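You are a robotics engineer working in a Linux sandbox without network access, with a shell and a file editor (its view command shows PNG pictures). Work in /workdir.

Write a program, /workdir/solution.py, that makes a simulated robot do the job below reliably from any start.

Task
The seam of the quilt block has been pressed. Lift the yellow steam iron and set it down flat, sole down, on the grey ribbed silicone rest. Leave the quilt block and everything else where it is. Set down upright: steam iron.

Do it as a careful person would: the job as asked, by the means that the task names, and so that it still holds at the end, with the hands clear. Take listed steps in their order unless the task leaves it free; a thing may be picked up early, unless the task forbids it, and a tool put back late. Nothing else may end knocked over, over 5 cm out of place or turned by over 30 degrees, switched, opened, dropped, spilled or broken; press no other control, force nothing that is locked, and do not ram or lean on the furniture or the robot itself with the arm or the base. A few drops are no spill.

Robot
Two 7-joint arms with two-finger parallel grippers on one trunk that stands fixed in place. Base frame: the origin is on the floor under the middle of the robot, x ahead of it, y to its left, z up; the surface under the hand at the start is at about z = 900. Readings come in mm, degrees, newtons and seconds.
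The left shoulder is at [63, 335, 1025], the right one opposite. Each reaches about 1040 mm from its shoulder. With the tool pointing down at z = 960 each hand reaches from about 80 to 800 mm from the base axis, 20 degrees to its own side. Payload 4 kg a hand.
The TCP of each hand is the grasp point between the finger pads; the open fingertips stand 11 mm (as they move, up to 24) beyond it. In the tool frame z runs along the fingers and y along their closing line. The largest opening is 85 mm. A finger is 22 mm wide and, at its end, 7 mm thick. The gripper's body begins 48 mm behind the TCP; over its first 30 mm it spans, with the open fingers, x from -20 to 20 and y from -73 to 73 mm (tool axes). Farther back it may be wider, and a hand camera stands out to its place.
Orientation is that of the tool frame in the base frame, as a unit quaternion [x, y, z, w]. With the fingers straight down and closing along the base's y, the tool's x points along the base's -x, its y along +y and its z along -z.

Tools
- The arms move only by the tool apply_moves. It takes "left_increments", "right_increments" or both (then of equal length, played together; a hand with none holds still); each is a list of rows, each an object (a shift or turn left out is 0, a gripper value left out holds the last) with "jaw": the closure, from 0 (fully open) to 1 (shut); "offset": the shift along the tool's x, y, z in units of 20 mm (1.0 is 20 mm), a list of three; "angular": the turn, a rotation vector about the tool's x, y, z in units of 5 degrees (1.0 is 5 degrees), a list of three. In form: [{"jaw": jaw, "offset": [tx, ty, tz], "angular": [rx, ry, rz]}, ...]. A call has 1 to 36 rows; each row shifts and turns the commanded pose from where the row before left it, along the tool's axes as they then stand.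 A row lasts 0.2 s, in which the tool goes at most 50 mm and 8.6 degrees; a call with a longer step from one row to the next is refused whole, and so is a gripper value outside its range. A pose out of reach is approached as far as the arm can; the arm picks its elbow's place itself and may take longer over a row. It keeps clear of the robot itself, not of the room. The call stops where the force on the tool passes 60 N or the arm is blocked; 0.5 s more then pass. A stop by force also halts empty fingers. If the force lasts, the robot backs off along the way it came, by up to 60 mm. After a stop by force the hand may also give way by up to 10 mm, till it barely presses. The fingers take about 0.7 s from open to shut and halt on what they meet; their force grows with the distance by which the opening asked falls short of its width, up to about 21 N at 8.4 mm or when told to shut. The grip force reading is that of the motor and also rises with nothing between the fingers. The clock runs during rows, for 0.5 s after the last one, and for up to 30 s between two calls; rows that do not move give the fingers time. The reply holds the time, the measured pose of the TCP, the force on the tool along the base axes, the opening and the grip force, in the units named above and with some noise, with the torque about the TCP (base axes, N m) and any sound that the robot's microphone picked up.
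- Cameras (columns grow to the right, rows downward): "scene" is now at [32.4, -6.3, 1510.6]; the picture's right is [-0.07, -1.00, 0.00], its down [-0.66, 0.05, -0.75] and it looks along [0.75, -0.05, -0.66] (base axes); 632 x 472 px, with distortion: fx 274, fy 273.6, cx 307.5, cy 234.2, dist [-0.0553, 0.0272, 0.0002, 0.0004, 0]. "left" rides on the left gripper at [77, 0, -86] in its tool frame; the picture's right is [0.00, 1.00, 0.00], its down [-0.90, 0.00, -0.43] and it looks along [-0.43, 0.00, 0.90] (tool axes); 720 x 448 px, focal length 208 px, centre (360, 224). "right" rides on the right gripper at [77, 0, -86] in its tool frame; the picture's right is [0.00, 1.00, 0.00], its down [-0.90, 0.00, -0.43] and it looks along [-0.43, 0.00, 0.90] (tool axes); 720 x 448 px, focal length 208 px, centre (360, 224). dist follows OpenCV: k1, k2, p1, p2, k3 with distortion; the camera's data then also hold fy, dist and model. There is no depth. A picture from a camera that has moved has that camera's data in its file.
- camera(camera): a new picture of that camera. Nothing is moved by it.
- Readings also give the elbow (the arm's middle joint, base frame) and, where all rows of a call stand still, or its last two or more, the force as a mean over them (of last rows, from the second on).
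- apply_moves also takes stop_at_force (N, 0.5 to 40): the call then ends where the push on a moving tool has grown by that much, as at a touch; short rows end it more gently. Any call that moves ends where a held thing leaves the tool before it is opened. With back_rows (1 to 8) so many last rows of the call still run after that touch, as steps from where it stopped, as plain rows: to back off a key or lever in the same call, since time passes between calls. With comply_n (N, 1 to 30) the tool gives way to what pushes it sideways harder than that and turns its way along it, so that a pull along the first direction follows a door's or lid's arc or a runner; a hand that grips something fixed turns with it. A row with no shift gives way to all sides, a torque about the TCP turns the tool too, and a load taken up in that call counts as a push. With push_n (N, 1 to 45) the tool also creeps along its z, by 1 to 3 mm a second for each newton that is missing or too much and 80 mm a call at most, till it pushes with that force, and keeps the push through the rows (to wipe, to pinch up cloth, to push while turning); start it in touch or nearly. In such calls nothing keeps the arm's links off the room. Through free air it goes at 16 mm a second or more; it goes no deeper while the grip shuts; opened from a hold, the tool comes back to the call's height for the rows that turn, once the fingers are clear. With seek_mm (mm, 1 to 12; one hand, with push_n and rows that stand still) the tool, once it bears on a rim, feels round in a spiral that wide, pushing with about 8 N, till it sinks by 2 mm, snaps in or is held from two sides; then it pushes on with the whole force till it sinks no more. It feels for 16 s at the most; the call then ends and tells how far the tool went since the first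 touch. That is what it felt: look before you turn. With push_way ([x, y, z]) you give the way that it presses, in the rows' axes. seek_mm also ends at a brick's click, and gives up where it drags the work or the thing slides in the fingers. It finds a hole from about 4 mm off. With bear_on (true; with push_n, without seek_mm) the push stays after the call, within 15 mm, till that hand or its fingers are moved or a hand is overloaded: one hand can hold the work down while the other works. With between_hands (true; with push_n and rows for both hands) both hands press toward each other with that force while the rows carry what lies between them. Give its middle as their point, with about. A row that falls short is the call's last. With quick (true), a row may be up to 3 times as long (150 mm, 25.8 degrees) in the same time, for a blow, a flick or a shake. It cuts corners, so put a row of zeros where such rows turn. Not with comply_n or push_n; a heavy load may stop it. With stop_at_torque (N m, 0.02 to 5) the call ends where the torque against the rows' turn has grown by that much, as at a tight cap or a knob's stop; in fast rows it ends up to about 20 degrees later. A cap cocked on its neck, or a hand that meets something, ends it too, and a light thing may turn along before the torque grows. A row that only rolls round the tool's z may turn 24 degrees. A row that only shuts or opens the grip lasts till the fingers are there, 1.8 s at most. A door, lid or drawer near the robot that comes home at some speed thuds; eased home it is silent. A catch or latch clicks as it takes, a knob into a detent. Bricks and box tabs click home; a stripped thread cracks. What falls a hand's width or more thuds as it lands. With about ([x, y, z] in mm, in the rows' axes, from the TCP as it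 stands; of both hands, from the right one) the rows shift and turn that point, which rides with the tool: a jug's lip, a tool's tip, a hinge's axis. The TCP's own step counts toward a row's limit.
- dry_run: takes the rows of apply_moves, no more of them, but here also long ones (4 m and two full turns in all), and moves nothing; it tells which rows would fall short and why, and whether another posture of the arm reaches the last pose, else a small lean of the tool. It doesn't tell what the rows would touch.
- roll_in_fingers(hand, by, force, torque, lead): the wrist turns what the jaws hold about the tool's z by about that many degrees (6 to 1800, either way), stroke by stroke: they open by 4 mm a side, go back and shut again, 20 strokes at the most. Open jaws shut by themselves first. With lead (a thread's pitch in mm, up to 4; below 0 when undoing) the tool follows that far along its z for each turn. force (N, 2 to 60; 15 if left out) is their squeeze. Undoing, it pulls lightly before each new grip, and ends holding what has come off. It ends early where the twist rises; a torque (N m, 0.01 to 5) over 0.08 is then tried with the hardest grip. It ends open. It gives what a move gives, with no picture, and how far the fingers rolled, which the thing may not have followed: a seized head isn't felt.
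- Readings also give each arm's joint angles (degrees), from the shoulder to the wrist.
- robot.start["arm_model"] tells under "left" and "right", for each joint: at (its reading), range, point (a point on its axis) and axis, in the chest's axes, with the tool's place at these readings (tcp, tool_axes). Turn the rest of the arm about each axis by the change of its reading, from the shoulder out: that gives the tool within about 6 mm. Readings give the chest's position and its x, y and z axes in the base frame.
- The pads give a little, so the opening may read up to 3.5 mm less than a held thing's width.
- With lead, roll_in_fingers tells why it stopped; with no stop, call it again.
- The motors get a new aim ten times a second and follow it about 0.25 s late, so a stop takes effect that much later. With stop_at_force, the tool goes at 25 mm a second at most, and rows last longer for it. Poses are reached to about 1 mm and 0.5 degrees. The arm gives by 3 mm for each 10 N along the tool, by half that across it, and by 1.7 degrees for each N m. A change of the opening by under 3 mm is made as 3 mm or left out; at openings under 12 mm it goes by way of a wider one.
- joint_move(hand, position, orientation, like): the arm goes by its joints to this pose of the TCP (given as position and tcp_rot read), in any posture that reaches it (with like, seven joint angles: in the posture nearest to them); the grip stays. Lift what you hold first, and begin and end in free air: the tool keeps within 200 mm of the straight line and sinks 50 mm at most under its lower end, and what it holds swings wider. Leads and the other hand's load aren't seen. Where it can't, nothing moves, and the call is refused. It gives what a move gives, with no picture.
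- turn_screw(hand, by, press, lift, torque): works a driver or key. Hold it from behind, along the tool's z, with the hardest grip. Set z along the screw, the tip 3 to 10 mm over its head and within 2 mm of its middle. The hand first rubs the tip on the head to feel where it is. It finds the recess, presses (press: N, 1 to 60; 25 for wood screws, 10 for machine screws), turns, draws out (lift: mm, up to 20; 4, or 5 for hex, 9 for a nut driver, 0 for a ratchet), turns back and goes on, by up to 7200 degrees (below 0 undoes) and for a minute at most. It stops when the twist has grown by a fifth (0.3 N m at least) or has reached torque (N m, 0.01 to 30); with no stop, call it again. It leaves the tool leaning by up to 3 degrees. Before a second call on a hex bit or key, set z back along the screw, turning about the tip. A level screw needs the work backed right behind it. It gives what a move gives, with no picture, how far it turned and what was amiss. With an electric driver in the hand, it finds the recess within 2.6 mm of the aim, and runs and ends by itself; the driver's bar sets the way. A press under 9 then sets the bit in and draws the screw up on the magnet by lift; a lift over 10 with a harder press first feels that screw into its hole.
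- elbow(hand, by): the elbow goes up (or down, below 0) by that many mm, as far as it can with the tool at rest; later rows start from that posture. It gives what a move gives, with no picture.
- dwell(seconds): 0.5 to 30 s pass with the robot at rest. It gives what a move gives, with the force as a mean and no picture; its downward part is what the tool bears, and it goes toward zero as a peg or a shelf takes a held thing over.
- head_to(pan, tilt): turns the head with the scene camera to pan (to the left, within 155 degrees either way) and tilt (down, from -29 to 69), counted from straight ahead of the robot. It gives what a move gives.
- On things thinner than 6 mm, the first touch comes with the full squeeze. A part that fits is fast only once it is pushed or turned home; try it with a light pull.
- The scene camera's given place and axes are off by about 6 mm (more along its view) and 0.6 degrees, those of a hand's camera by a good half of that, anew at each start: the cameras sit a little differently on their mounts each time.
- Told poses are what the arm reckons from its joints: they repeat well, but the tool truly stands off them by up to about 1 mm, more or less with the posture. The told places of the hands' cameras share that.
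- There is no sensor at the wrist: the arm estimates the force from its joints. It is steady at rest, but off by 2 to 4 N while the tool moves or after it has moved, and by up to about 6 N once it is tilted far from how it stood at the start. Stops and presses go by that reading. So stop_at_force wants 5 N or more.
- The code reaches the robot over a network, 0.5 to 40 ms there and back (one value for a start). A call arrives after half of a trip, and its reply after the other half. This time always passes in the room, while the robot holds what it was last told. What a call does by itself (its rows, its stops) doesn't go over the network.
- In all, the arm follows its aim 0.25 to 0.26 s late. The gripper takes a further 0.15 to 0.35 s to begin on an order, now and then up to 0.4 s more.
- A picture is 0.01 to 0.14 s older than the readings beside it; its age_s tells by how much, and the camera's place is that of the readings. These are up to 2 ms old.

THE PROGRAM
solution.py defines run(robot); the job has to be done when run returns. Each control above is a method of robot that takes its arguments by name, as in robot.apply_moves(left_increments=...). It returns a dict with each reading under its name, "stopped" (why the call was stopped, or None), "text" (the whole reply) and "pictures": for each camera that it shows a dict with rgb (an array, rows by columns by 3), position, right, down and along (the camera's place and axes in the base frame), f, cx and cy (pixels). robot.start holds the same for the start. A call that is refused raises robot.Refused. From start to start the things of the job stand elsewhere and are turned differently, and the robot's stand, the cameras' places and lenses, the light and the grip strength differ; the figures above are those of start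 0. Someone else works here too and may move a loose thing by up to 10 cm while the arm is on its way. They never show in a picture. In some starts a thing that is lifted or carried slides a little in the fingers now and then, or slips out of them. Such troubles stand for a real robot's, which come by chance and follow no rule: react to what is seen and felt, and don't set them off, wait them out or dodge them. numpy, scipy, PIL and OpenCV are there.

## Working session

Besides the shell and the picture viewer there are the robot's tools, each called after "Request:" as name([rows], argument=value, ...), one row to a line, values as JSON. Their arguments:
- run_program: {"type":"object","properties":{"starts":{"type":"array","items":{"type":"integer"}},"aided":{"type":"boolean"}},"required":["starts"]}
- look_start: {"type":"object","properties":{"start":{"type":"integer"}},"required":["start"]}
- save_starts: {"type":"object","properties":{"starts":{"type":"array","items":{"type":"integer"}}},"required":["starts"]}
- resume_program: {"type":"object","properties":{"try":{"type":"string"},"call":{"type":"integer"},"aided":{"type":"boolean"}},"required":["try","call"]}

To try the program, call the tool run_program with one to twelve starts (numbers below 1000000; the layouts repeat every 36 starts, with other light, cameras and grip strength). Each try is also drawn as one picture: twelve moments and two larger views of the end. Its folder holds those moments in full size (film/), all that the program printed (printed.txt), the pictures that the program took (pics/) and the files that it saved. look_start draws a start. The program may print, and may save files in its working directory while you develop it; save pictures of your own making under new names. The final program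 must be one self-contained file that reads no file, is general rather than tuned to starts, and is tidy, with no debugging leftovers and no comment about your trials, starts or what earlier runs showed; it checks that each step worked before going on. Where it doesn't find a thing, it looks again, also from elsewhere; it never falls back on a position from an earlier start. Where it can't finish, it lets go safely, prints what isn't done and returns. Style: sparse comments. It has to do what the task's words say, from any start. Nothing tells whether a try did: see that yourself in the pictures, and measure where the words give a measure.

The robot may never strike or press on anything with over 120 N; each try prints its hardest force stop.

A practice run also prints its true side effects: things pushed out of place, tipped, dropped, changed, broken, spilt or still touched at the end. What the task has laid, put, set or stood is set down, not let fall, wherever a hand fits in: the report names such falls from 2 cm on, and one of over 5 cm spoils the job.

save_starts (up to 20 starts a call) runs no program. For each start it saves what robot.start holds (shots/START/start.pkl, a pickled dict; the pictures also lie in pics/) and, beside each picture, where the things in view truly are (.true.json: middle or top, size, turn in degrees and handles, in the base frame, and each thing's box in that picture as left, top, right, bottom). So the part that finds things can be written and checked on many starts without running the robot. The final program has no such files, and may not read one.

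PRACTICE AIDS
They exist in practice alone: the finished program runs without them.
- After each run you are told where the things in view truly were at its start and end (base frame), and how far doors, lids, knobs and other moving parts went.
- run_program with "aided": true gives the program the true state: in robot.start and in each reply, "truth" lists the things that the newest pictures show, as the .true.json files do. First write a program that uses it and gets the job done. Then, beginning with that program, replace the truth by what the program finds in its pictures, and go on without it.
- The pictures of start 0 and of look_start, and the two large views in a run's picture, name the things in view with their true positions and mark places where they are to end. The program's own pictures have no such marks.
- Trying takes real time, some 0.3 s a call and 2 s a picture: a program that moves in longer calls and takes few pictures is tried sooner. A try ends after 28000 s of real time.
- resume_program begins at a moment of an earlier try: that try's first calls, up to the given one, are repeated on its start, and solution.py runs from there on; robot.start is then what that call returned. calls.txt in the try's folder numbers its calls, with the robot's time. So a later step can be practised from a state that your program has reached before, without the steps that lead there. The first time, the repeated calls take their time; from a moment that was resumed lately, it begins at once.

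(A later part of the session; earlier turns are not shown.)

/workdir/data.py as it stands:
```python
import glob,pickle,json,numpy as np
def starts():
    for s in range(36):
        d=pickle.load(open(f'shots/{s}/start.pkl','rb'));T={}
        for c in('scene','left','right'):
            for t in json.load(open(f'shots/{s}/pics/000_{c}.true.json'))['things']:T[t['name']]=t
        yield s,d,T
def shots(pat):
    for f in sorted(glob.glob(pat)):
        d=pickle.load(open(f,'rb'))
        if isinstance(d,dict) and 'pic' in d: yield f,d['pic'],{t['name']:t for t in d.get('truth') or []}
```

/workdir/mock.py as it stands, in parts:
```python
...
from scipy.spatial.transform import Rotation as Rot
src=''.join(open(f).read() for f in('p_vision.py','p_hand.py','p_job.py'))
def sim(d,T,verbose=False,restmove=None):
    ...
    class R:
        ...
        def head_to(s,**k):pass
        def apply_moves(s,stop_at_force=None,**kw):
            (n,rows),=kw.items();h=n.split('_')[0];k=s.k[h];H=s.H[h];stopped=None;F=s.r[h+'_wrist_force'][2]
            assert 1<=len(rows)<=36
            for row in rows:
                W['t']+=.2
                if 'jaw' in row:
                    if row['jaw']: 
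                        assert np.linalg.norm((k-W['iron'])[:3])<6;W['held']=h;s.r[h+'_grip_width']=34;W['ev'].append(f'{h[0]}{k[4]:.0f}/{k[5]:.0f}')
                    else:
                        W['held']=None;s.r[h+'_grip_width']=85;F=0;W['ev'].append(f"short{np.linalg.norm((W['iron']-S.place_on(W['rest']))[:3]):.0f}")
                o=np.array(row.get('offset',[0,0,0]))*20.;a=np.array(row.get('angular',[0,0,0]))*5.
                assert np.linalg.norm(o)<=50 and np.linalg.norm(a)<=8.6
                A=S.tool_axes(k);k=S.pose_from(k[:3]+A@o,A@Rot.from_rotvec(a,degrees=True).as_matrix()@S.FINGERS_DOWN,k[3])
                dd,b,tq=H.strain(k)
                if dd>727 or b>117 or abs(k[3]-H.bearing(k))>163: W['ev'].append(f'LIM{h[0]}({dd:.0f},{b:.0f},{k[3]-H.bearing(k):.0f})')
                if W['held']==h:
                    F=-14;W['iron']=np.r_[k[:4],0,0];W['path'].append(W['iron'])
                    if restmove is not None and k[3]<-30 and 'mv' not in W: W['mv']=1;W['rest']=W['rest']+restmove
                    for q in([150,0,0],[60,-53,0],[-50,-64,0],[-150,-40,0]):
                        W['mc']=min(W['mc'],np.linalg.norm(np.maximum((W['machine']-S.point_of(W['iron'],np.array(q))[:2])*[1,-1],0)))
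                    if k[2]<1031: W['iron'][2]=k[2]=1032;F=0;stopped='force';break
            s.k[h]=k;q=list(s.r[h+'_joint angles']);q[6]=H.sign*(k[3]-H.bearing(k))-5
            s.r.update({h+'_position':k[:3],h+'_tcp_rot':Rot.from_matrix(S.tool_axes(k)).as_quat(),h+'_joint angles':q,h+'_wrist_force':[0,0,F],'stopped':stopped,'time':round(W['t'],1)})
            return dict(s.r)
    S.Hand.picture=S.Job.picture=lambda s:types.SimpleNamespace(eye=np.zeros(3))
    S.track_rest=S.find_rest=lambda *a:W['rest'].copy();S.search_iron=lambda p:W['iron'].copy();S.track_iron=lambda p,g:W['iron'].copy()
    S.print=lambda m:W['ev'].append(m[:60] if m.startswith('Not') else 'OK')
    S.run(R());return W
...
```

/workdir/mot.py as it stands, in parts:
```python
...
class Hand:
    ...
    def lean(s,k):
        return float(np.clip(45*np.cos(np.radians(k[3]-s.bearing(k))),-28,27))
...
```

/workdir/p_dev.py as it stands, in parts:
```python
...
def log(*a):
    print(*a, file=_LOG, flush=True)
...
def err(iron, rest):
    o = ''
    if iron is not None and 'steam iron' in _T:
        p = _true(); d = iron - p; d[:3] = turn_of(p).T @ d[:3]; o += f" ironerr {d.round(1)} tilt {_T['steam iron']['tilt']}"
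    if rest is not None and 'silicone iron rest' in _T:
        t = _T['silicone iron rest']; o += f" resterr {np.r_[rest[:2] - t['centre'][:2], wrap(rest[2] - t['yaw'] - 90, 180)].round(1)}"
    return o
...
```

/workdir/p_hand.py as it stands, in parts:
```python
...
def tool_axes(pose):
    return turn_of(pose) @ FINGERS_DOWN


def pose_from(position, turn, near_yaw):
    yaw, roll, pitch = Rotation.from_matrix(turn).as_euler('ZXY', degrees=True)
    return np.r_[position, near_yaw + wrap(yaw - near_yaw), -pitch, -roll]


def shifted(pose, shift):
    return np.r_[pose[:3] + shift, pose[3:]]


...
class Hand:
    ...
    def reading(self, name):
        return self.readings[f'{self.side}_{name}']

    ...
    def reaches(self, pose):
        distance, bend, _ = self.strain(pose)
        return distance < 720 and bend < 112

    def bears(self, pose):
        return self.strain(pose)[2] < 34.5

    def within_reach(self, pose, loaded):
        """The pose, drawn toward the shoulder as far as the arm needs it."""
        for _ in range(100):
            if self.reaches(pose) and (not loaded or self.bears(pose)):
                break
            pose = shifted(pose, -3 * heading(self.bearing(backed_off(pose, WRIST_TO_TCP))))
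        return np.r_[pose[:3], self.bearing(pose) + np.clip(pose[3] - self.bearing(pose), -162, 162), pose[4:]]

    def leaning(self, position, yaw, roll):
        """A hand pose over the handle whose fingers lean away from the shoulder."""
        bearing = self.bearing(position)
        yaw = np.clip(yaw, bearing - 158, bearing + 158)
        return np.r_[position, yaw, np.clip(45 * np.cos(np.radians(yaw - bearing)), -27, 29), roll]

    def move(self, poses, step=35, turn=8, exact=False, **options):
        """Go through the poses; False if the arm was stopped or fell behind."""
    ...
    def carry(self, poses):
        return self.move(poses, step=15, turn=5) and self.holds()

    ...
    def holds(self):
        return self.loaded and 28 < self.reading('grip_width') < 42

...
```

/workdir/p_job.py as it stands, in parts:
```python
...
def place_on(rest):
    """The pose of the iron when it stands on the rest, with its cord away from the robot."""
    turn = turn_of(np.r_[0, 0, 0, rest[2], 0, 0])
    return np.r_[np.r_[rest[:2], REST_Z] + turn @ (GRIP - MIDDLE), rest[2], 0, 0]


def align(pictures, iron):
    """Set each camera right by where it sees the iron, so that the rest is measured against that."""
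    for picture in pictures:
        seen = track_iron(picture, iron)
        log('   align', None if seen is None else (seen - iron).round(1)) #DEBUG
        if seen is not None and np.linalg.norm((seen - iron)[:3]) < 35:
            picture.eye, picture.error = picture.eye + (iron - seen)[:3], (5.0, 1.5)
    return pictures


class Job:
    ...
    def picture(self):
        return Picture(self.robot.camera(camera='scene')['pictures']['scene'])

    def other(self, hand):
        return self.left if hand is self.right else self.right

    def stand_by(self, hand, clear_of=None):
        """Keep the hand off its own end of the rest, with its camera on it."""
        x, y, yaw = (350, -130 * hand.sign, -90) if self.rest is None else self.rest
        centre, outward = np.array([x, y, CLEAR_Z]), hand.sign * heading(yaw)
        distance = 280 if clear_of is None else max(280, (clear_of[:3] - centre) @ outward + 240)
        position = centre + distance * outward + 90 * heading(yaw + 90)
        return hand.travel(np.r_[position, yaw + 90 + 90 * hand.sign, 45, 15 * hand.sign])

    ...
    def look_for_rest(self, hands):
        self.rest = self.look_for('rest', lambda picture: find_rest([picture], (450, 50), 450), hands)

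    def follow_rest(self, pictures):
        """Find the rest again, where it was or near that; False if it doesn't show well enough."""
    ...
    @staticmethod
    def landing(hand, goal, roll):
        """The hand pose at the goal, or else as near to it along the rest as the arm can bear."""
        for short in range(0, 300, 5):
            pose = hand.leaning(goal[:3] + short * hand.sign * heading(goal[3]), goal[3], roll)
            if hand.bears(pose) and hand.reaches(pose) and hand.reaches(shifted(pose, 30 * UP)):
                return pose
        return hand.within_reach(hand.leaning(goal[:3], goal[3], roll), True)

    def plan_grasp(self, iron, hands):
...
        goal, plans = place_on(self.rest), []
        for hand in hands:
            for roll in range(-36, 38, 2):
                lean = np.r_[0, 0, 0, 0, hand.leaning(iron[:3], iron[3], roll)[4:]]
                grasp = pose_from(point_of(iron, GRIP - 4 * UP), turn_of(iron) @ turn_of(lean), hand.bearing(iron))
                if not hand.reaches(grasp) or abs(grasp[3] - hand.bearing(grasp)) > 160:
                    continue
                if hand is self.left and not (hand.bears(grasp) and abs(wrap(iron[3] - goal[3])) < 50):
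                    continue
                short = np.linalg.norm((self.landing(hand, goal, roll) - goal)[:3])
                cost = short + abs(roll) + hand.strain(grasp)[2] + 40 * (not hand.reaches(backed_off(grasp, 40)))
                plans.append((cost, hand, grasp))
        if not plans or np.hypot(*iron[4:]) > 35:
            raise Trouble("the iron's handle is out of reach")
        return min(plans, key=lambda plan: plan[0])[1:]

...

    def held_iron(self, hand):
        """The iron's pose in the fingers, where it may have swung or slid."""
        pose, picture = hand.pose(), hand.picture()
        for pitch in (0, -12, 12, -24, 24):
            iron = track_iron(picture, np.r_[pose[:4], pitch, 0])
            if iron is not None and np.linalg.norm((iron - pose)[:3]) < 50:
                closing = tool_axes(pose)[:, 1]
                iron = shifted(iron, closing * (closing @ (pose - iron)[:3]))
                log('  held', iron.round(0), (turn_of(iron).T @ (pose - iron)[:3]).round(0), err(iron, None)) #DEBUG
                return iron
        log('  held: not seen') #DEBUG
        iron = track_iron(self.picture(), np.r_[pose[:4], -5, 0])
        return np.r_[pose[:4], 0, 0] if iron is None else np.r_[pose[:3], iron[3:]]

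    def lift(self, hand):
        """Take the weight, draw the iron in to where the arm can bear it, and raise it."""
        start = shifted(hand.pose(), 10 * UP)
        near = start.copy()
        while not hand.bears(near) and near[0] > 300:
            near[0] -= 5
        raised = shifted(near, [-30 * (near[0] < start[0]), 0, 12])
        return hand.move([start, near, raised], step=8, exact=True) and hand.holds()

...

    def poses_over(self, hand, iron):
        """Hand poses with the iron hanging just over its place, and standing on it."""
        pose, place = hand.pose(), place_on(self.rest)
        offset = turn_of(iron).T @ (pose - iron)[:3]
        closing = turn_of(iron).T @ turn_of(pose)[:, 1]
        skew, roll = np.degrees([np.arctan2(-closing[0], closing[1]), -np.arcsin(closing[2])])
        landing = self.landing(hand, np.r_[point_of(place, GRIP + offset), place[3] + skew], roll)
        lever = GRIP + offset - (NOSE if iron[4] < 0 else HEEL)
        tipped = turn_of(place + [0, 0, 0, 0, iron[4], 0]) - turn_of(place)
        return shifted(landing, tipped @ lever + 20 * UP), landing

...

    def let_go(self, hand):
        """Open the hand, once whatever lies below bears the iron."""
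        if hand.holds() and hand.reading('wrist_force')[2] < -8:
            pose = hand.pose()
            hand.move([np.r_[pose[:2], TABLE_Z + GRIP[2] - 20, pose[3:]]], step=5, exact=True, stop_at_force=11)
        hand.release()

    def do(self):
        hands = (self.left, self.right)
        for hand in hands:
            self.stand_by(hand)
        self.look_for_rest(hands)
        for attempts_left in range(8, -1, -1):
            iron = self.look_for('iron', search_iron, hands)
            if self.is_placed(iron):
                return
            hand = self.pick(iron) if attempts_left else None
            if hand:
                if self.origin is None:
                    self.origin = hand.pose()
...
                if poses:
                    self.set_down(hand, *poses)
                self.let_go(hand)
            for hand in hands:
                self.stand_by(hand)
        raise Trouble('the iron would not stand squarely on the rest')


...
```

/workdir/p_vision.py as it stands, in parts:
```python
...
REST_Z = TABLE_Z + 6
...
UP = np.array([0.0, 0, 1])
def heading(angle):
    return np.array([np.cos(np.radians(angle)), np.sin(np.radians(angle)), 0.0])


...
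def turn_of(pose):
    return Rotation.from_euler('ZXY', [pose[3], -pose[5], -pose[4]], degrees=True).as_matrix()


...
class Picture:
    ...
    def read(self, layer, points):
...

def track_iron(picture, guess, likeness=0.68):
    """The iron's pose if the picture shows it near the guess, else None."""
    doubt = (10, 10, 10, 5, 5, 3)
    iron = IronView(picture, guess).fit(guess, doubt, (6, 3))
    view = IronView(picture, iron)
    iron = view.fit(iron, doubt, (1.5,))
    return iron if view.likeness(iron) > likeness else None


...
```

View /workdir/pics/a.png

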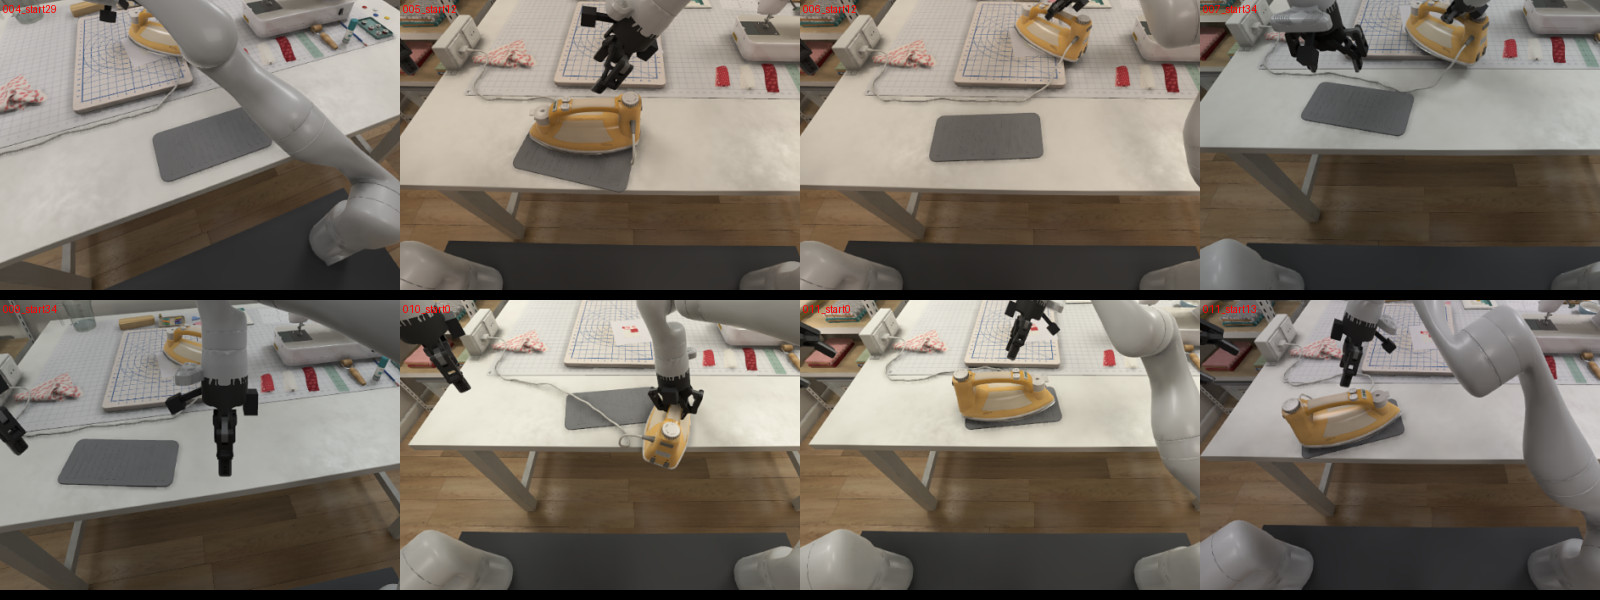

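```bash
cd /workdir && python - <<'E'
s=open('p_vision.py').read()
s=s.replace('''def track_iron(picture, guess, likeness=0.68):
    """The iron's pose if the picture shows it near the guess, else None."""
    doubt = (10, 10, 10, 5, 5, 3)
''','''def track_iron(picture, guess, likeness=0.68, doubt=(10, 10, 10, 5, 5, 3)):
    """The iron's pose if the picture shows it near the guess, else None."""
''')
open('p_vision.py','w').write(s)
s=open('p_job.py').read()
a=s.index("    def held_iron(");b=s.index("    def lift(")
s=s[:a]+'''    def held_iron(self, hand):
        """The iron's pose in the fingers, where it may have swung or slid."""
        pose, scene, close = hand.pose(), self.picture(), hand.picture()
        guesses = [np.r_[pose[:3] + 4 * UP, pose[3], pitch, 0] for pitch in (0, -12, 12, -24, 24)]
        # The scene camera tells the angles best, the hand's camera the place.
        afar = first_found(track_iron(scene, guess, 0.8) for guess in guesses)
        if afar is None:
            iron = first_found(track_iron(close, guess) for guess in guesses)
        else:
            guesses = [np.r_[pose[:3] + 4 * UP, afar[3:]]]
            iron = track_iron(close, guesses[0], 0.6, (10, 10, 10, 0.01, 0.01, 0.01))
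        log('  held', afar is not None, None if iron is None else (iron.round(0), (turn_of(iron).T @ (pose - iron)[:3]).round(0)), err(iron, None)) #DEBUG
        if iron is None or np.linalg.norm((iron - pose)[:3]) > 50:
            return guesses[0]
        closing = tool_axes(pose)[:, 1]
        return shifted(iron, closing * (closing @ (pose - iron)[:3]))

'''+s[b:]
s=s.replace('''def align(''','''def first_found(results):
    return next((result for result in results if result is not None), None)


def align(''')
s=s.replace('''    def landing(hand, goal, roll):
        """The hand pose at the goal, or else as near to it along the rest as the arm can bear."""
        for short in range(0, 300, 5):
            pose = hand.leaning(goal[:3] + short * hand.sign * heading(goal[3]), goal[3], roll)
            if hand.bears(pose) and hand.reaches(pose) and hand.reaches(shifted(pose, 30 * UP)):
                return pose
        return hand.within_reach(hand.leaning(goal[:3], goal[3], roll), True)
''','''    def landing(hand, goal):
        """The hand pose, leaning anew or falling short along the rest if the arm can't bear it there."""
        way = hand.sign * heading(goal[3])
        poses = [hand.leaning(goal[:3] + short * way, goal[3], goal[5]) for short in range(0, 300, 5)]
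        for pose in [np.r_[poses[0][:4], goal[4:]]] + poses:
            if hand.bears(pose) and hand.reaches(pose) and hand.reaches(shifted(pose, 30 * UP)):
                return pose
        return hand.within_reach(poses[0], True)
''')
s=s.replace("self.landing(hand, goal, roll) - goal","self.landing(hand, np.r_[goal[:4], lean[4:]]) - goal")
a=s.index("    def poses_over(");b=s.index("    def let_go(")
s=s[:a]+'''    def hold_at(self, hand, iron, place):
        """The hand's pose that would put the iron, as it now sits in the fingers, in that place."""
        pose, change = hand.pose(), turn_of(place) @ turn_of(iron).T
        return pose_from(place[:3] + change @ (pose - iron)[:3], change @ turn_of(pose), place[3])

    def level(self, hand, iron, lean):
        """Tip the hand till the handle has turned in the fingers to that lean; returns the iron's pose."""
        for _ in range(4):
            pose = hand.pose()
            wanting = lean - self.hold_at(hand, iron, np.r_[iron[:4], 0, 0])[4]
            log('  level', round(lean, 1), round(wanting, 1)) #DEBUG
            if abs(wanting) < 2 or abs(pose[4] + wanting - lean) > 20:
                break
            hand.carry([np.r_[pose[:2], max(pose[2], REST_Z + 160), pose[3], pose[4] + wanting, pose[5]]])
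            iron = self.held_iron(hand)
        return iron

    def bring_over(self, hand):
        """Carry the iron over the rest, wherever that now is; returns the hand's landing pose, or None."""
        observer, lane = self.other(hand), self.origin[0] - self.LANE_BACK
        arrived = False
        for _ in range(8):
            iron = self.held_iron(hand)
            if not self.follow_rest(align([self.picture(), observer.picture()], iron)):
                pose = hand.pose()
                if not hand.carry([np.r_[lane, pose[1:3], self.LANE_YAW, pose[4:]]]):
                    return None
                self.look_for_rest([observer])
                self.robot.head_to(pan=0, tilt=48)
                iron, arrived = self.held_iron(hand), False
            landing = self.landing(hand, self.hold_at(hand, iron, place_on(self.rest)))
            iron = self.level(hand, iron, landing[4])
            pose, goal = hand.pose(), self.hold_at(hand, iron, place_on(self.rest))
            landing = np.r_[self.landing(hand, goal)[:4], goal[4:]]
            hover = shifted(landing, 15 * UP)
            miss = hand.within_reach(hover, True) - pose
            log('over', landing.round(0), 'short', np.linalg.norm((landing - goal)[:2]).round(0), 'miss', miss.round(0)) #DEBUG
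            if not hand.holds():
                return None
            if arrived and np.linalg.norm(miss[:2]) < 15 and np.abs(miss[3:]).max() < 3:
                return landing
            self.stand_by(observer, pose if pose[0] < lane - 100 else None)
            way = [np.r_[pose[:2], max(pose[2], hover[2]), pose[3], hover[4:]], hover]
            if not arrived or np.linalg.norm(miss[:2]) > 45:
                x = min(lane, max(pose[0], hover[0] + 120))
                way[1:1] = [np.r_[pose[:2], hover[2], pose[3], hover[4:]]] + [np.r_[x, y, hover[2], self.LANE_YAW, hover[4:]] for y in (pose[1], hover[1] + 20)]
            if not hand.carry(way):
                return None
            arrived = True
        return None

    def set_down(self, hand, landing):
        """Lower the iron until the rest bears it."""
        hanging = hand.reading('wrist_force')[2]
        hand.move([shifted(landing, 10 * UP)], step=8, exact=True)
        for _ in range(3):
            hand.move([shifted(landing, -15 * UP)], step=3, exact=True, stop_at_force=14)
            borne = hand.reading('wrist_force')[2] - hanging
            log('down', round(borne, 1), (hand.pose() - landing).round(0)) #DEBUG
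            if not hand.holds() or borne > 5:
                break

'''+s[b:]
s=s.replace('''                poses = self.bring_over(hand) if carried else None
                if poses:
                    self.set_down(hand, *poses)
''','''                landing = self.bring_over(hand) if carried else None
                if landing is not None:
                    self.set_down(hand, landing)
''')
open('p_job.py','w').write(s)
s=open('mock.py').read()
s=s.replace("S.track_iron=lambda p,g:","S.track_iron=lambda p,g,*a:")
s=s.replace("F=-14;W['iron']=np.r_[k[:4],0,0];","F=-14;p=np.clip(k[4]-W['rel'],-11,15);W['rel']=k[4]-p;W['iron']=np.r_[k[:3]+[0,0,4],k[3],p,0];").replace("W['held']=h;","W['held']=h;W['rel']=k[4];").replace("if k[2]<1031: W['iron'][2]=k[2]=1032;","if k[2]<1027: W['iron'][2]=1032;k[2]=1028;W['iron'][4]=0;")
s=s.replace("""W['ev'].append(f"short""","""W['ev'].append(f"{k[4]:.0f}:short""")
open('mock.py','w').write(s)
E
python mock.py | awk '{printf "%s;", $0} END{print ""}' | sed -E 's/\[[^]]*\]//g; s/machine//g; s/ +/ /g'; python mock.py 13 | cut -c1-150 | sed -n 12,32p
```

```text
0 49 74 r29/24 -28:short1 OK;1 44 74 r29/6 3:short0 OK;2 43 74 r29/-0 3:short0 OK;3 44 76 r29/8 -1:short1 OK;4 44 82 r29/12 -5:short1 OK;5 47 74 LIMr(558,93,-170) r29/6 3:short0 OK;6 49 74 r29/8 -24:short1 OK;7 45 74 r29/6 3:short0 OK;8 66 74 r29/24 -28:short110 l5/-0 5:short0 OK;9 49 76 r29/10 -27:short1 OK;10 62 76 r29/8 -27:short55 l24/-0 24:short0 OK;11 49 74 r29/24 -27:short1 OK;12 43 78 r29/-0 -2:short0 OK;13 48 76 r29/8 -27:short1 OK;14 46 74 r29/24 -1:short1 OK;15 48 74 r29/24 -27:short1 OK;16 44 74 r29/8 3:short1 OK;17 46 74 r29/8 3:short1 OK;18 62 76 r29/10 -27:short50 l3/-0 3:short0 OK;19 70 74 r29/24 -28:short65 l3/0 3:short0 OK;20 45 74 r29/6 3:short0 OK;21 64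 74 r29/24 -28:short40 l4/0 4:short0 OK;22 46 76 r29/10 -27:short1 OK;23 42 74 r29/6 3:short0 OK;24 43 74 r29/6 4:short0 OK;25 60 78 r29/-0 -27:short0 l10/-0 10:short0 OK;26 48 86 r29/-0 -27:short0 OK;27 47 74 r29/8 -27:short1 OK;28 46 76 r29/8 -1:short1 OK;29 41 78 r29/-0 -2:short0 OK;30 61 78 r29/-0 -27:short0 l7/-0 7:short0 OK;31 46 74 r29/-0 3:short0 OK;32 43 74 r29/-0 3:short0 OK;33 48 74 r29/6 -27:short0 OK;34 66 80 r29/28 -28:short45 l7/-0 7:short0 OK;35 94 74 r29/28 -28:short65 l29/0 29:short0 OK;
  move right 24.4 [ 559. -245. 1068.  -69.    8.    8.] miss [ 0.  0.  0.  0. -0. -0.] F [0, 0, -14] w 34 [642.  96.  27.] 
  move right 26.4 [ 564. -265. 1068.  -98.  -12.    8.] miss [ 0.  0.  0.  0. -0. -0.] F [0, 0, -14] w 34 [634.  93.  27.] 
  held True (array([ 564., -265., 1072.,  -98.,  -11.,    0.]), array([ 1., -0., -4.])) 
   align [-0.5  0.1  0.1  0.   0.   0. ]
   align [-0.5  0.1  0.1  0.   0.   0. ]
  rest [410. 214. -71.] 
  level -27.0 -25.8
  move right 27.6 [ 564. -265. 1068.  -98.  -38.    8.] miss [ 0.  0.  0.  0. -0.  0.] F [0, 0, -14] w 34 [596.  89.  27.] 
  held True (array([ 564., -265., 1072.,  -98.,  -11.,    0.]), array([ 1., -0., -4.])) 
  level -27.0 0.0
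over [ 400.  242. 1028.  -73.  -27.    8.] short 0.0 miss [-165.  507.  -25.   25.   11.   -0.]
  move right 34.8 [ 535.  168. 1043.  -98.  -27.    8.] miss [0. 0. 0. 0. 0. 0.] F [0, 0, -14] w 34 [673.  75.  34.] 
  move right 38.2 [ 400.  242. 1043.  -73.  -27.    8.] miss [ 0. -0.  0.  0. -0. -0.] F [0, 0, -14] w 34 [681.  82.  34.] 
  held True (array([ 400.,  242., 1047.,  -73.,    0.,    0.]), array([-0.,  0., -4.])) 
   align [-0.5 -0.2  0.1  0.   0.   0. ]
   align [-0.5 -0.2  0.1  0.   0.   0. ]
  rest [410. 214. -71.] 
  level -27.1 -0.0
over [ 399.  243. 1028.  -71.  -27.    8.] short 0.0 miss [-0.  1. -0.  2. -0. -0.]
  move right 38.4 [ 399.  243. 1038.  -71.  -27.    8.] miss [0. 0. 0. 0. 0. 0.] F [0, 0, -14] w 34 [682.  83.  34.] 
  move right 39.2 [ 399.  243. 1028.  -71.  -27.    8.] miss [ 0.  0. 15.  0.  0.  0.] F [0, 0, 0] w 34 [678.  81.  34.] force
```

```bash
cd /workdir && cat build.sh && wc -l p_*.py && cat p_job.py
```

```text
#!/bin/bash
cd /workdir
if [ "$1" = dev ]; then cat p_vision.py p_hand.py p_job.py p_dev.py > solution.py
else cat p_vision.py p_hand.py p_job.py | grep -v '#DEBUG' > solution.py; fi
python -m py_compile solution.py && wc -l solution.py
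   33 p_dev.py
   21 p_exp.py
  144 p_hand.py
  289 p_job.py
  254 p_job_v1.py
  302 p_vision.py
  254 p_vision_v1.py
 1297 total


class Trouble(Exception):
    """The job can't go on."""


def place_on(rest):
    """The pose of the iron when it stands on the rest, with its cord away from the robot."""
    turn = turn_of(np.r_[0, 0, 0, rest[2], 0, 0])
    return np.r_[np.r_[rest[:2], REST_Z] + turn @ (GRIP - MIDDLE), rest[2], 0, 0]


def first_found(results):
    return next((result for result in results if result is not None), None)


def align(pictures, iron):
    """Set each camera right by where it sees the iron, so that the rest is measured against that."""
    for picture in pictures:
        seen = track_iron(picture, iron)
        log('   align', None if seen is None else (seen - iron).round(1)) #DEBUG
        if seen is not None and np.linalg.norm((seen - iron)[:3]) < 35:
            picture.eye, picture.error = picture.eye + (iron - seen)[:3], (5.0, 1.5)
    return pictures


class Job:
    # The iron travels along this lane, in front of where it stood, and crosses to the rest from
    # there. Its cord then trails behind the rest instead of curling under the sole.
    LANE_BACK, LANE_YAW = 265, -98

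    def __init__(self, robot):
        self.robot = robot
        readings = dict(robot.start)
        self.left, self.right = Hand(robot, readings, 'left'), Hand(robot, readings, 'right')
        self.rest = self.origin = None

    def picture(self):
        return Picture(self.robot.camera(camera='scene')['pictures']['scene'])

    def other(self, hand):
        return self.left if hand is self.right else self.right

    def stand_by(self, hand, clear_of=None):
        """Keep the hand off its own end of the rest, with its camera on it."""
        x, y, yaw = (350, -130 * hand.sign, -90) if self.rest is None else self.rest
        centre, outward = np.array([x, y, CLEAR_Z]), hand.sign * heading(yaw)
        distance = 280 if clear_of is None else max(280, (clear_of[:3] - centre) @ outward + 240)
        position = centre + distance * outward + 90 * heading(yaw + 90)
        return hand.travel(np.r_[position, yaw + 90 + 90 * hand.sign, 45, 15 * hand.sign])

    def views(self, hands):
        """Pictures of the table, from more and more places."""
        for pan, tilt in ((0, 48), (-25, 42), (25, 42), (0, 60)):
            self.robot.head_to(pan=pan, tilt=tilt)
            yield self.picture()
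        self.robot.head_to(pan=0, tilt=48)
        for hand in hands:
            yield hand.picture()

    def look_for(self, name, finder, hands):
        for picture in self.views(hands):
            found = finder(picture)
            if found is not None:
                log('found', name, found.round(0), err(*((found, None) if name == 'iron' else (None, found)))) #DEBUG
                return found
        raise Trouble(f'the {name} is nowhere to be seen')

    def look_for_rest(self, hands):
        self.rest = self.look_for('rest', lambda picture: find_rest([picture], (450, 50), 450), hands)

    def follow_rest(self, pictures):
        """Find the rest again, where it was or near that; False if it doesn't show well enough."""
        rest = track_rest(pictures, self.rest)
        if rest is None:
            rest = find_rest(pictures, self.rest, 140)
        log('  rest', None if rest is None else rest.round(0), err(None, rest)) #DEBUG
        if rest is not None:
            self.rest = rest
        return rest is not None

    def is_placed(self, iron):
        """Whether the iron stands flat and squarely on the rest."""
        if np.linalg.norm((iron - place_on(self.rest))[:3]) > 45:
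            return False
        pictures = [self.picture(), self.left.picture(), self.right.picture()]
        seen = [pose for pose in (track_iron(picture, iron) for picture in pictures) if pose is not None]
        log('  views', [err(p, None) for p in seen]) #DEBUG
        iron = np.mean(seen or [iron], 0)
        iron[2] = REST_Z + GRIP[2]
        if not self.follow_rest(align(pictures, iron)):
            return False
        miss = iron - place_on(self.rest)
        along, across, _ = turn_of(iron).T @ miss[:3]
        log('check', round(along, 1), round(across, 1), miss[3:].round(1)) #DEBUG
        return abs(along) < 15 and abs(across) < 10 and abs(wrap(miss[3])) < 4 and np.hypot(*miss[4:]) < 2

    @staticmethod
    def landing(hand, goal):
        """The hand pose, leaning anew or falling short along the rest if the arm can't bear it there."""
        way = hand.sign * heading(goal[3])
        poses = [hand.leaning(goal[:3] + short * way, goal[3], goal[5]) for short in range(0, 300, 5)]
        for pose in [np.r_[poses[0][:4], goal[4:]]] + poses:
            if hand.bears(pose) and hand.reaches(pose) and hand.reaches(shifted(pose, 30 * UP)):
                return pose
        return hand.within_reach(poses[0], True)

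    def plan_grasp(self, iron, hands):
        """The hand and grasp with which the iron gets nearest to its place."""
        goal, plans = place_on(self.rest), []
        for hand in hands:
            for roll in range(-36, 38, 2):
                lean = np.r_[0, 0, 0, 0, hand.leaning(iron[:3], iron[3], roll)[4:]]
                grasp = pose_from(point_of(iron, GRIP - 4 * UP), turn_of(iron) @ turn_of(lean), hand.bearing(iron))
                if not hand.reaches(grasp) or abs(grasp[3] - hand.bearing(grasp)) > 160:
                    continue
                if hand is self.left and not (hand.bears(grasp) and abs(wrap(iron[3] - goal[3])) < 50):
                    continue
                short = np.linalg.norm((self.landing(hand, np.r_[goal[:4], lean[4:]]) - goal)[:3])
                cost = short + abs(roll) + hand.strain(grasp)[2] + 40 * (not hand.reaches(backed_off(grasp, 40)))
                plans.append((cost, hand, grasp))
        if not plans or np.hypot(*iron[4:]) > 35:
            raise Trouble("the iron's handle is out of reach")
        return min(plans, key=lambda plan: plan[0])[1:]

    def sight(self, hand, iron, tolerance):
        """The iron's pose from close by, or None if it is no longer where it was."""
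        for camera in (hand, self):
            seen = track_iron(camera.picture(), iron)
            log('  sight', camera is hand, None if seen is None else seen.round(0), err(seen, None)) #DEBUG
            if seen is not None:
                return seen if np.linalg.norm((seen - iron)[:2]) < tolerance else None
        return None

    def pick(self, iron):
        """Grip the handle; returns the hand that holds it, or None."""
        hand, grasp = self.plan_grasp(iron, (self.left, self.right))
        self.stand_by(self.other(hand), iron)
        if not hand.travel(backed_off(grasp, 100)):
            return None
        iron = self.sight(hand, iron, 45)
        if iron is None:
            return None
        _, grasp = self.plan_grasp(iron, (hand,))
        if (hand.move([backed_off(grasp, 60)], step=15)
                and hand.move([grasp], step=10, exact=True, stop_at_force=15)
                and self.sight(hand, iron, 14) is not None and hand.grip()):
            return hand
        hand.release()
        return None

    def held_iron(self, hand):
        """The iron's pose in the fingers, where it may have swung or slid."""
        pose, scene, close = hand.pose(), self.picture(), hand.picture()
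        guesses = [np.r_[pose[:3] + 4 * UP, pose[3], pitch, 0] for pitch in (0, -12, 12, -24, 24)]
        # The scene camera tells the angles best, the hand's camera the place.
        afar = first_found(track_iron(scene, guess, 0.8) for guess in guesses)
        if afar is None:
            iron = first_found(track_iron(close, guess) for guess in guesses)
        else:
            guesses = [np.r_[pose[:3] + 4 * UP, afar[3:]]]
            iron = track_iron(close, guesses[0], 0.6, (10, 10, 10, 0.01, 0.01, 0.01))
        log('  held', afar is not None, None if iron is None else (iron.round(0), (turn_of(iron).T @ (pose - iron)[:3]).round(0)), err(iron, None)) #DEBUG
        if iron is None or np.linalg.norm((iron - pose)[:3]) > 50:
            return guesses[0]
        closing = tool_axes(pose)[:, 1]
        return shifted(iron, closing * (closing @ (pose - iron)[:3]))

    def lift(self, hand):
        """Take the weight, draw the iron in to where the arm can bear it, and raise it."""
        start = shifted(hand.pose(), 10 * UP)
        near = start.copy()
        while not hand.bears(near) and near[0] > 300:
            near[0] -= 5
        raised = shifted(near, [-30 * (near[0] < start[0]), 0, 12])
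        return hand.move([start, near, raised], step=8, exact=True) and hand.holds()

    def swing(self, hand):
        """Turn the iron into the lane, clear of what stands beside its old place, drawing the cord straight."""
        x, y, z, first_yaw = self.origin[:4]
        stages = [(190, 0, 0), (250, 50, 0.3), (280, 90, 0.58), (270, 140, 0.81), (self.LANE_BACK, 160, 1)]
        pose = hand.pose()
        way = [hand.leaning([x - back, y - aside, z + 20], first_yaw + share * (self.LANE_YAW - first_yaw), pose[5])
               for back, aside, share in stages]
        way = [p for p in way if p[3] < pose[3] - 15 or p[0] < pose[0] - 30]
        return hand.carry([np.r_[pose[:2], z + 20, pose[3:]]] + way)

    def hold_at(self, hand, iron, place):
        """The hand's pose that would put the iron, as it now sits in the fingers, in that place."""
        pose, change = hand.pose(), turn_of(place) @ turn_of(iron).T
        return pose_from(place[:3] + change @ (pose - iron)[:3], change @ turn_of(pose), place[3])

    def level(self, hand, iron, lean):
        """Tip the hand till the handle has turned in the fingers to that lean; returns the iron's pose."""
        for _ in range(4):
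            pose = hand.pose()
            wanting = lean - self.hold_at(hand, iron, np.r_[iron[:4], 0, 0])[4]
            log('  level', round(lean, 1), round(wanting, 1)) #DEBUG
            if abs(wanting) < 2 or abs(pose[4] + wanting - lean) > 20:
                break
            hand.carry([np.r_[pose[:2], max(pose[2], REST_Z + 160), pose[3], pose[4] + wanting, pose[5]]])
            iron = self.held_iron(hand)
        return iron

    def bring_over(self, hand):
        """Carry the iron over the rest, wherever that now is; returns the hand's landing pose, or None."""
        observer, lane = self.other(hand), self.origin[0] - self.LANE_BACK
        arrived = False
        for _ in range(8):
            iron = self.held_iron(hand)
            if not self.follow_rest(align([self.picture(), observer.picture()], iron)):
                pose = hand.pose()
                if not hand.carry([np.r_[lane, pose[1:3], self.LANE_YAW, pose[4:]]]):
                    return None
                self.look_for_rest([observer])
                self.robot.head_to(pan=0, tilt=48)
                iron, arrived = self.held_iron(hand), False
            landing = self.landing(hand, self.hold_at(hand, iron, place_on(self.rest)))
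            iron = self.level(hand, iron, landing[4])
            pose, goal = hand.pose(), self.hold_at(hand, iron, place_on(self.rest))
            landing = np.r_[self.landing(hand, goal)[:4], goal[4:]]
            hover = shifted(landing, 15 * UP)
            miss = hand.within_reach(hover, True) - pose
            log('over', landing.round(0), 'short', np.linalg.norm((landing - goal)[:2]).round(0), 'miss', miss.round(0)) #DEBUG
            if not hand.holds():
                return None
            if arrived and np.linalg.norm(miss[:2]) < 15 and np.abs(miss[3:]).max() < 3:
                return landing
            self.stand_by(observer, pose if pose[0] < lane - 100 else None)
            way = [np.r_[pose[:2], max(pose[2], hover[2]), pose[3], hover[4:]], hover]
            if not arrived or np.linalg.norm(miss[:2]) > 45:
                x = min(lane, max(pose[0], hover[0] + 120))
                way[1:1] = [np.r_[pose[:2], hover[2], pose[3], hover[4:]]] + [np.r_[x, y, hover[2], self.LANE_YAW, hover[4:]] for y in (pose[1], hover[1] + 20)]
            if not hand.carry(way):
                return None
            arrived = True
        return None

    def set_down(self, hand, landing):
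        """Lower the iron until the rest bears it."""
        hanging = hand.reading('wrist_force')[2]
        hand.move([shifted(landing, 10 * UP)], step=8, exact=True)
        for _ in range(3):
            hand.move([shifted(landing, -15 * UP)], step=3, exact=True, stop_at_force=14)
            borne = hand.reading('wrist_force')[2] - hanging
            log('down', round(borne, 1), (hand.pose() - landing).round(0)) #DEBUG
            if not hand.holds() or borne > 5:
                break

    def let_go(self, hand):
        """Open the hand, once whatever lies below bears the iron."""
        if hand.holds() and hand.reading('wrist_force')[2] < -8:
            pose = hand.pose()
            hand.move([np.r_[pose[:2], TABLE_Z + GRIP[2] - 20, pose[3:]]], step=5, exact=True, stop_at_force=11)
        hand.release()

    def do(self):
        hands = (self.left, self.right)
        for hand in hands:
            self.stand_by(hand)
        self.look_for_rest(hands)
        for attempts_left in range(8, -1, -1):
            iron = self.look_for('iron', search_iron, hands)
            if self.is_placed(iron):
                return
            hand = self.pick(iron) if attempts_left else None
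            if hand:
                if self.origin is None:
                    self.origin = hand.pose()
                carried = self.lift(hand) and (iron[3] < -45 or self.swing(hand))
                landing = self.bring_over(hand) if carried else None
                if landing is not None:
                    self.set_down(hand, landing)
                self.let_go(hand)
            for hand in hands:
                self.stand_by(hand)
        raise Trouble('the iron would not stand squarely on the rest')


def run(robot):
    job = Job(robot)
    try:
        job.do()
        print('The iron stands flat on its rest.')
    except (Trouble, robot.Refused) as reason:
        for hand in (job.left, job.right):
            if hand.loaded:
                job.let_go(hand)
        print(f'Not done: the iron is not confirmed to stand on its rest, because {reason}.')
```

```bash
cd /workdir && cat p_hand.py p_dev.py && cat lg.sh crop.py
```

```text
FINGERS_DOWN = np.diag([1.0, -1, -1])
UPPER_ARM, FOREARM, WRIST_TO_TCP = 420.8, 314.4, 309.5
IRON_WEIGHT = 14.5
CLEAR_Z = TABLE_Z + 250


def tool_axes(pose):
    return turn_of(pose) @ FINGERS_DOWN


def pose_from(position, turn, near_yaw):
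    yaw, roll, pitch = Rotation.from_matrix(turn).as_euler('ZXY', degrees=True)
    return np.r_[position, near_yaw + wrap(yaw - near_yaw), -pitch, -roll]


def shifted(pose, shift):
    return np.r_[pose[:3] + shift, pose[3:]]


def backed_off(pose, distance):
    return shifted(pose, -distance * tool_axes(pose)[:, 2])


def in_steps(start, poses, step, turn):
    steps = []
    for pose in poses:
        change = pose - start
        count = int(max(np.linalg.norm(change[:3]) / step, np.abs(change[3:]).sum() / turn) + 0.999)
        steps += [start + change * (i + 1) / count for i in range(count)]
        start = pose
    return steps


class Hand:
    def __init__(self, robot, readings, side):
        self.robot, self.readings, self.side = robot, readings, side
        self.sign = 1 if side == 'right' else -1
        self.shoulder = np.add(robot.start['arm_model'][side]['point'][1], robot.start['chest position'])
        self.loaded = False
        pose = self.pose()
        self.camera_error = mount_error(Picture(robot.start['pictures'][side]), pose[:3], tool_axes(pose))

    def reading(self, name):
        return self.readings[f'{self.side}_{name}']

    def bearing(self, pose):
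        return np.degrees(np.arctan2(pose[1] - self.shoulder[1], pose[0] - self.shoulder[0]))

    def pose(self):
        """The hand's pose, its yaw counted through the wrist's range."""
        position = np.array(self.reading('position'), float)
        turn = Rotation.from_quat(self.reading('tcp_rot')).as_matrix() @ FINGERS_DOWN
        return pose_from(position, turn, self.bearing(position) + self.sign * (self.reading('joint angles')[6] + 5))

    def picture(self):
        picture = Picture(self.robot.camera(camera=self.side)['pictures'][self.side])
        picture.eye += tool_axes(self.pose()) @ self.camera_error
        return picture

    def strain(self, pose):
        """Wrist distance, wrist bend, and shoulder torque (N m) when holding the iron."""
        fingers = tool_axes(pose)[:, 2]
        wrist = pose[:3] - WRIST_TO_TCP * fingers - self.shoulder
        distance = np.linalg.norm(wrist)
        out = wrist / distance
        across = (UP - out[2] * out) / np.hypot(out[0], out[1])
        along = min((UPPER_ARM ** 2 - FOREARM ** 2 + distance ** 2) / (2 * distance), UPPER_ARM)
        elbow = along * out + np.sqrt(UPPER_ARM ** 2 - along ** 2) * across
        bend = np.degrees(np.arccos(np.clip((wrist - elbow) @ fingers / FOREARM, -1, 1)))
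        moment = 9.81 * (1.98 * elbow + 3.04 * wrist + 330 * fingers) + IRON_WEIGHT * (pose[:3] - self.shoulder)
        return distance, bend, np.hypot(moment[0], moment[1]) / 1000

    def reaches(self, pose):
        distance, bend, _ = self.strain(pose)
        return distance < 720 and bend < 112

    def bears(self, pose):
        return self.strain(pose)[2] < 34.5

    def within_reach(self, pose, loaded):
        """The pose, drawn toward the shoulder as far as the arm needs it."""
        for _ in range(100):
            if self.reaches(pose) and (not loaded or self.bears(pose)):
                break
            pose = shifted(pose, -3 * heading(self.bearing(backed_off(pose, WRIST_TO_TCP))))
        return np.r_[pose[:3], self.bearing(pose) + np.clip(pose[3] - self.bearing(pose), -162, 162), pose[4:]]

    def leaning(self, position, yaw, roll):
        """A hand pose over the handle whose fingers lean away from the shoulder."""
        bearing = self.bearing(position)
        yaw = np.clip(yaw, bearing - 158, bearing + 158)
        return np.r_[position, yaw, np.clip(45 * np.cos(np.radians(yaw - bearing)), -27, 29), roll]

    def move(self, poses, step=35, turn=8, exact=False, **options):
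        """Go through the poses; False if the arm was stopped or fell behind."""
        pose = self.pose()
        way = in_steps(pose, poses, step, turn)
        if not exact:
            way = in_steps(pose, [self.within_reach(p, self.loaded) for p in way], 1.3 * step, turn)
        for first in range(0, len(way), 36):
            rows = []
            for goal in way[first:first + 36]:
                axes = tool_axes(pose)
                spin = Rotation.from_matrix(axes.T @ tool_axes(goal)).as_rotvec(degrees=True)
                rows.append({'offset': (axes.T @ (goal - pose)[:3] / 20).tolist(), 'angular': (spin / 5).tolist()})
                pose = goal
            self.play(rows, **options)
            miss = self.pose() - pose
            log('  move', self.side, self.readings['time'], self.pose().round(0), 'miss', miss.round(0), 'F', self.reading('wrist_force'), 'w', self.reading('grip_width'), np.round(self.strain(self.pose())), self.readings['stopped'] or '') #DEBUG
            if self.readings['stopped'] or np.linalg.norm(miss[:3]) > 20 or np.abs(miss[3:]).max() > 5:
                return False
        return True

    def play(self, rows, **options):
        self.readings.update(self.robot.apply_moves(**{f'{self.side}_increments': rows}, **options))

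    def travel(self, goal):
        """Go to the goal with empty fingers, high and on the robot's side of the table."""
        for _ in range(3):
            pose = self.pose()
            if np.abs(pose - self.within_reach(goal, False)).max() < 12:
                return True
            way = [np.r_[min(p[0], 540), p[1], max(p[2], CLEAR_Z), p[3:]] for p in (pose, goal)]
            if self.move([np.r_[pose[:2], max(pose[2], CLEAR_Z - 30), pose[3:]]] + way + [goal]):
                return True
        return False

    def carry(self, poses):
        return self.move(poses, step=15, turn=5) and self.holds()

    def grip(self):
        self.play([{'jaw': 1}, {}])
        self.loaded = True
        return self.holds()

    def holds(self):
        return self.loaded and 28 < self.reading('grip_width') < 42

    def release(self):
        self.play([{'jaw': 0}, {}])
        self.loaded = False
        self.move([backed_off(self.pose(), 80)], step=15)


import pickle
np.set_printoptions(suppress=True, linewidth=200)
_T = {}
_LOG = open('log.txt', 'w')
def log(*a):
    print(*a, file=_LOG, flush=True)
def _true():
    t = _T['steam iron']; c = np.array(t['centre'], float); p = np.r_[c, t['yaw'], 0, 0]
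    if t['tilt'] > 0:
        d = np.array(t['handles'][0]) - c; u = heading(p[3])
        p[4] = np.degrees(np.arctan2(-d @ u, d[2])) - 30; p[5] = np.degrees(np.arcsin(d @ [-u[1], u[0], 0] / 58))
    p[:3] = c + turn_of(p) @ (GRIP - [0, 0, 71]); return p
def err(iron, rest):
    o = ''
    if iron is not None and 'steam iron' in _T:
        p = _true(); d = iron - p; d[:3] = turn_of(p).T @ d[:3]; o += f" ironerr {d.round(1)} tilt {_T['steam iron']['tilt']}"
    if rest is not None and 'silicone iron rest' in _T:
        t = _T['silicone iron rest']; o += f" resterr {np.r_[rest[:2] - t['centre'][:2], wrap(rest[2] - t['yaw'] - 90, 180)].round(1)}"
    return o
class _Spy:
    def __init__(s, r): s.r = r; s.n = 0
    def __getattr__(s, n): return getattr(s.r, n)
    def camera(s, camera):
        r = s.r.camera(camera=camera); s.n += 1
        _T.update({t['name']: t for t in r.get('truth') or []})
        pickle.dump({'pic': r['pictures'][camera], 'truth': list(_T.values())}, open(f'{s.n:02d}_{camera}.pkl', 'wb'))
        log(f'   [{s.n} {camera}]')
        return r
_run = run
def run(robot):
    _run(_Spy(robot))
#!/bin/bash
# compact log: lg.sh run [from] [to]
sed -E 's/ miss \[[-0. 1]*\]//; s/ +/ /g; s/\[ /[/g; s/\.( |\])/\1/g; s/\(right hand\).*//; s/\(left hand\).*//' runs/$1/log.txt | awk '/^ \[[0-9]/{printf "%s",$0;next}{print}' | cut -c1-190 | sed -n "${2:-1},${3:-999}p"
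import sys,pickle,glob
from PIL import Image,ImageDraw
# crop.py run cols n1 n2 ...
run,cols=sys.argv[1],int(sys.argv[2]);ims=[]
for n in sys.argv[3:]:
    r=run
    if ':' in n: r,n=n.split(':')
    f=glob.glob(f'runs/{r}/{int(n):02d}_*.pkl')[0];i=Image.fromarray(pickle.load(open(f,'rb'))['pic']['rgb'])
    i=i.crop((90,120,450,390)).resize((400,300),Image.LANCZOS) if i.width==632 else i.crop((160,20,480,260)).resize((400,300),Image.LANCZOS)
    ImageDraw.Draw(i).text((3,3),f[5:-4],fill=(255,0,0));ims.append(i)
W=Image.new('RGB',(400*cols,300*((len(ims)+cols-1)//cols)))
for j,i in enumerate(ims): W.paste(i,((j%cols)*400,(j//cols)*300))
W.save('pics/a.png')
```

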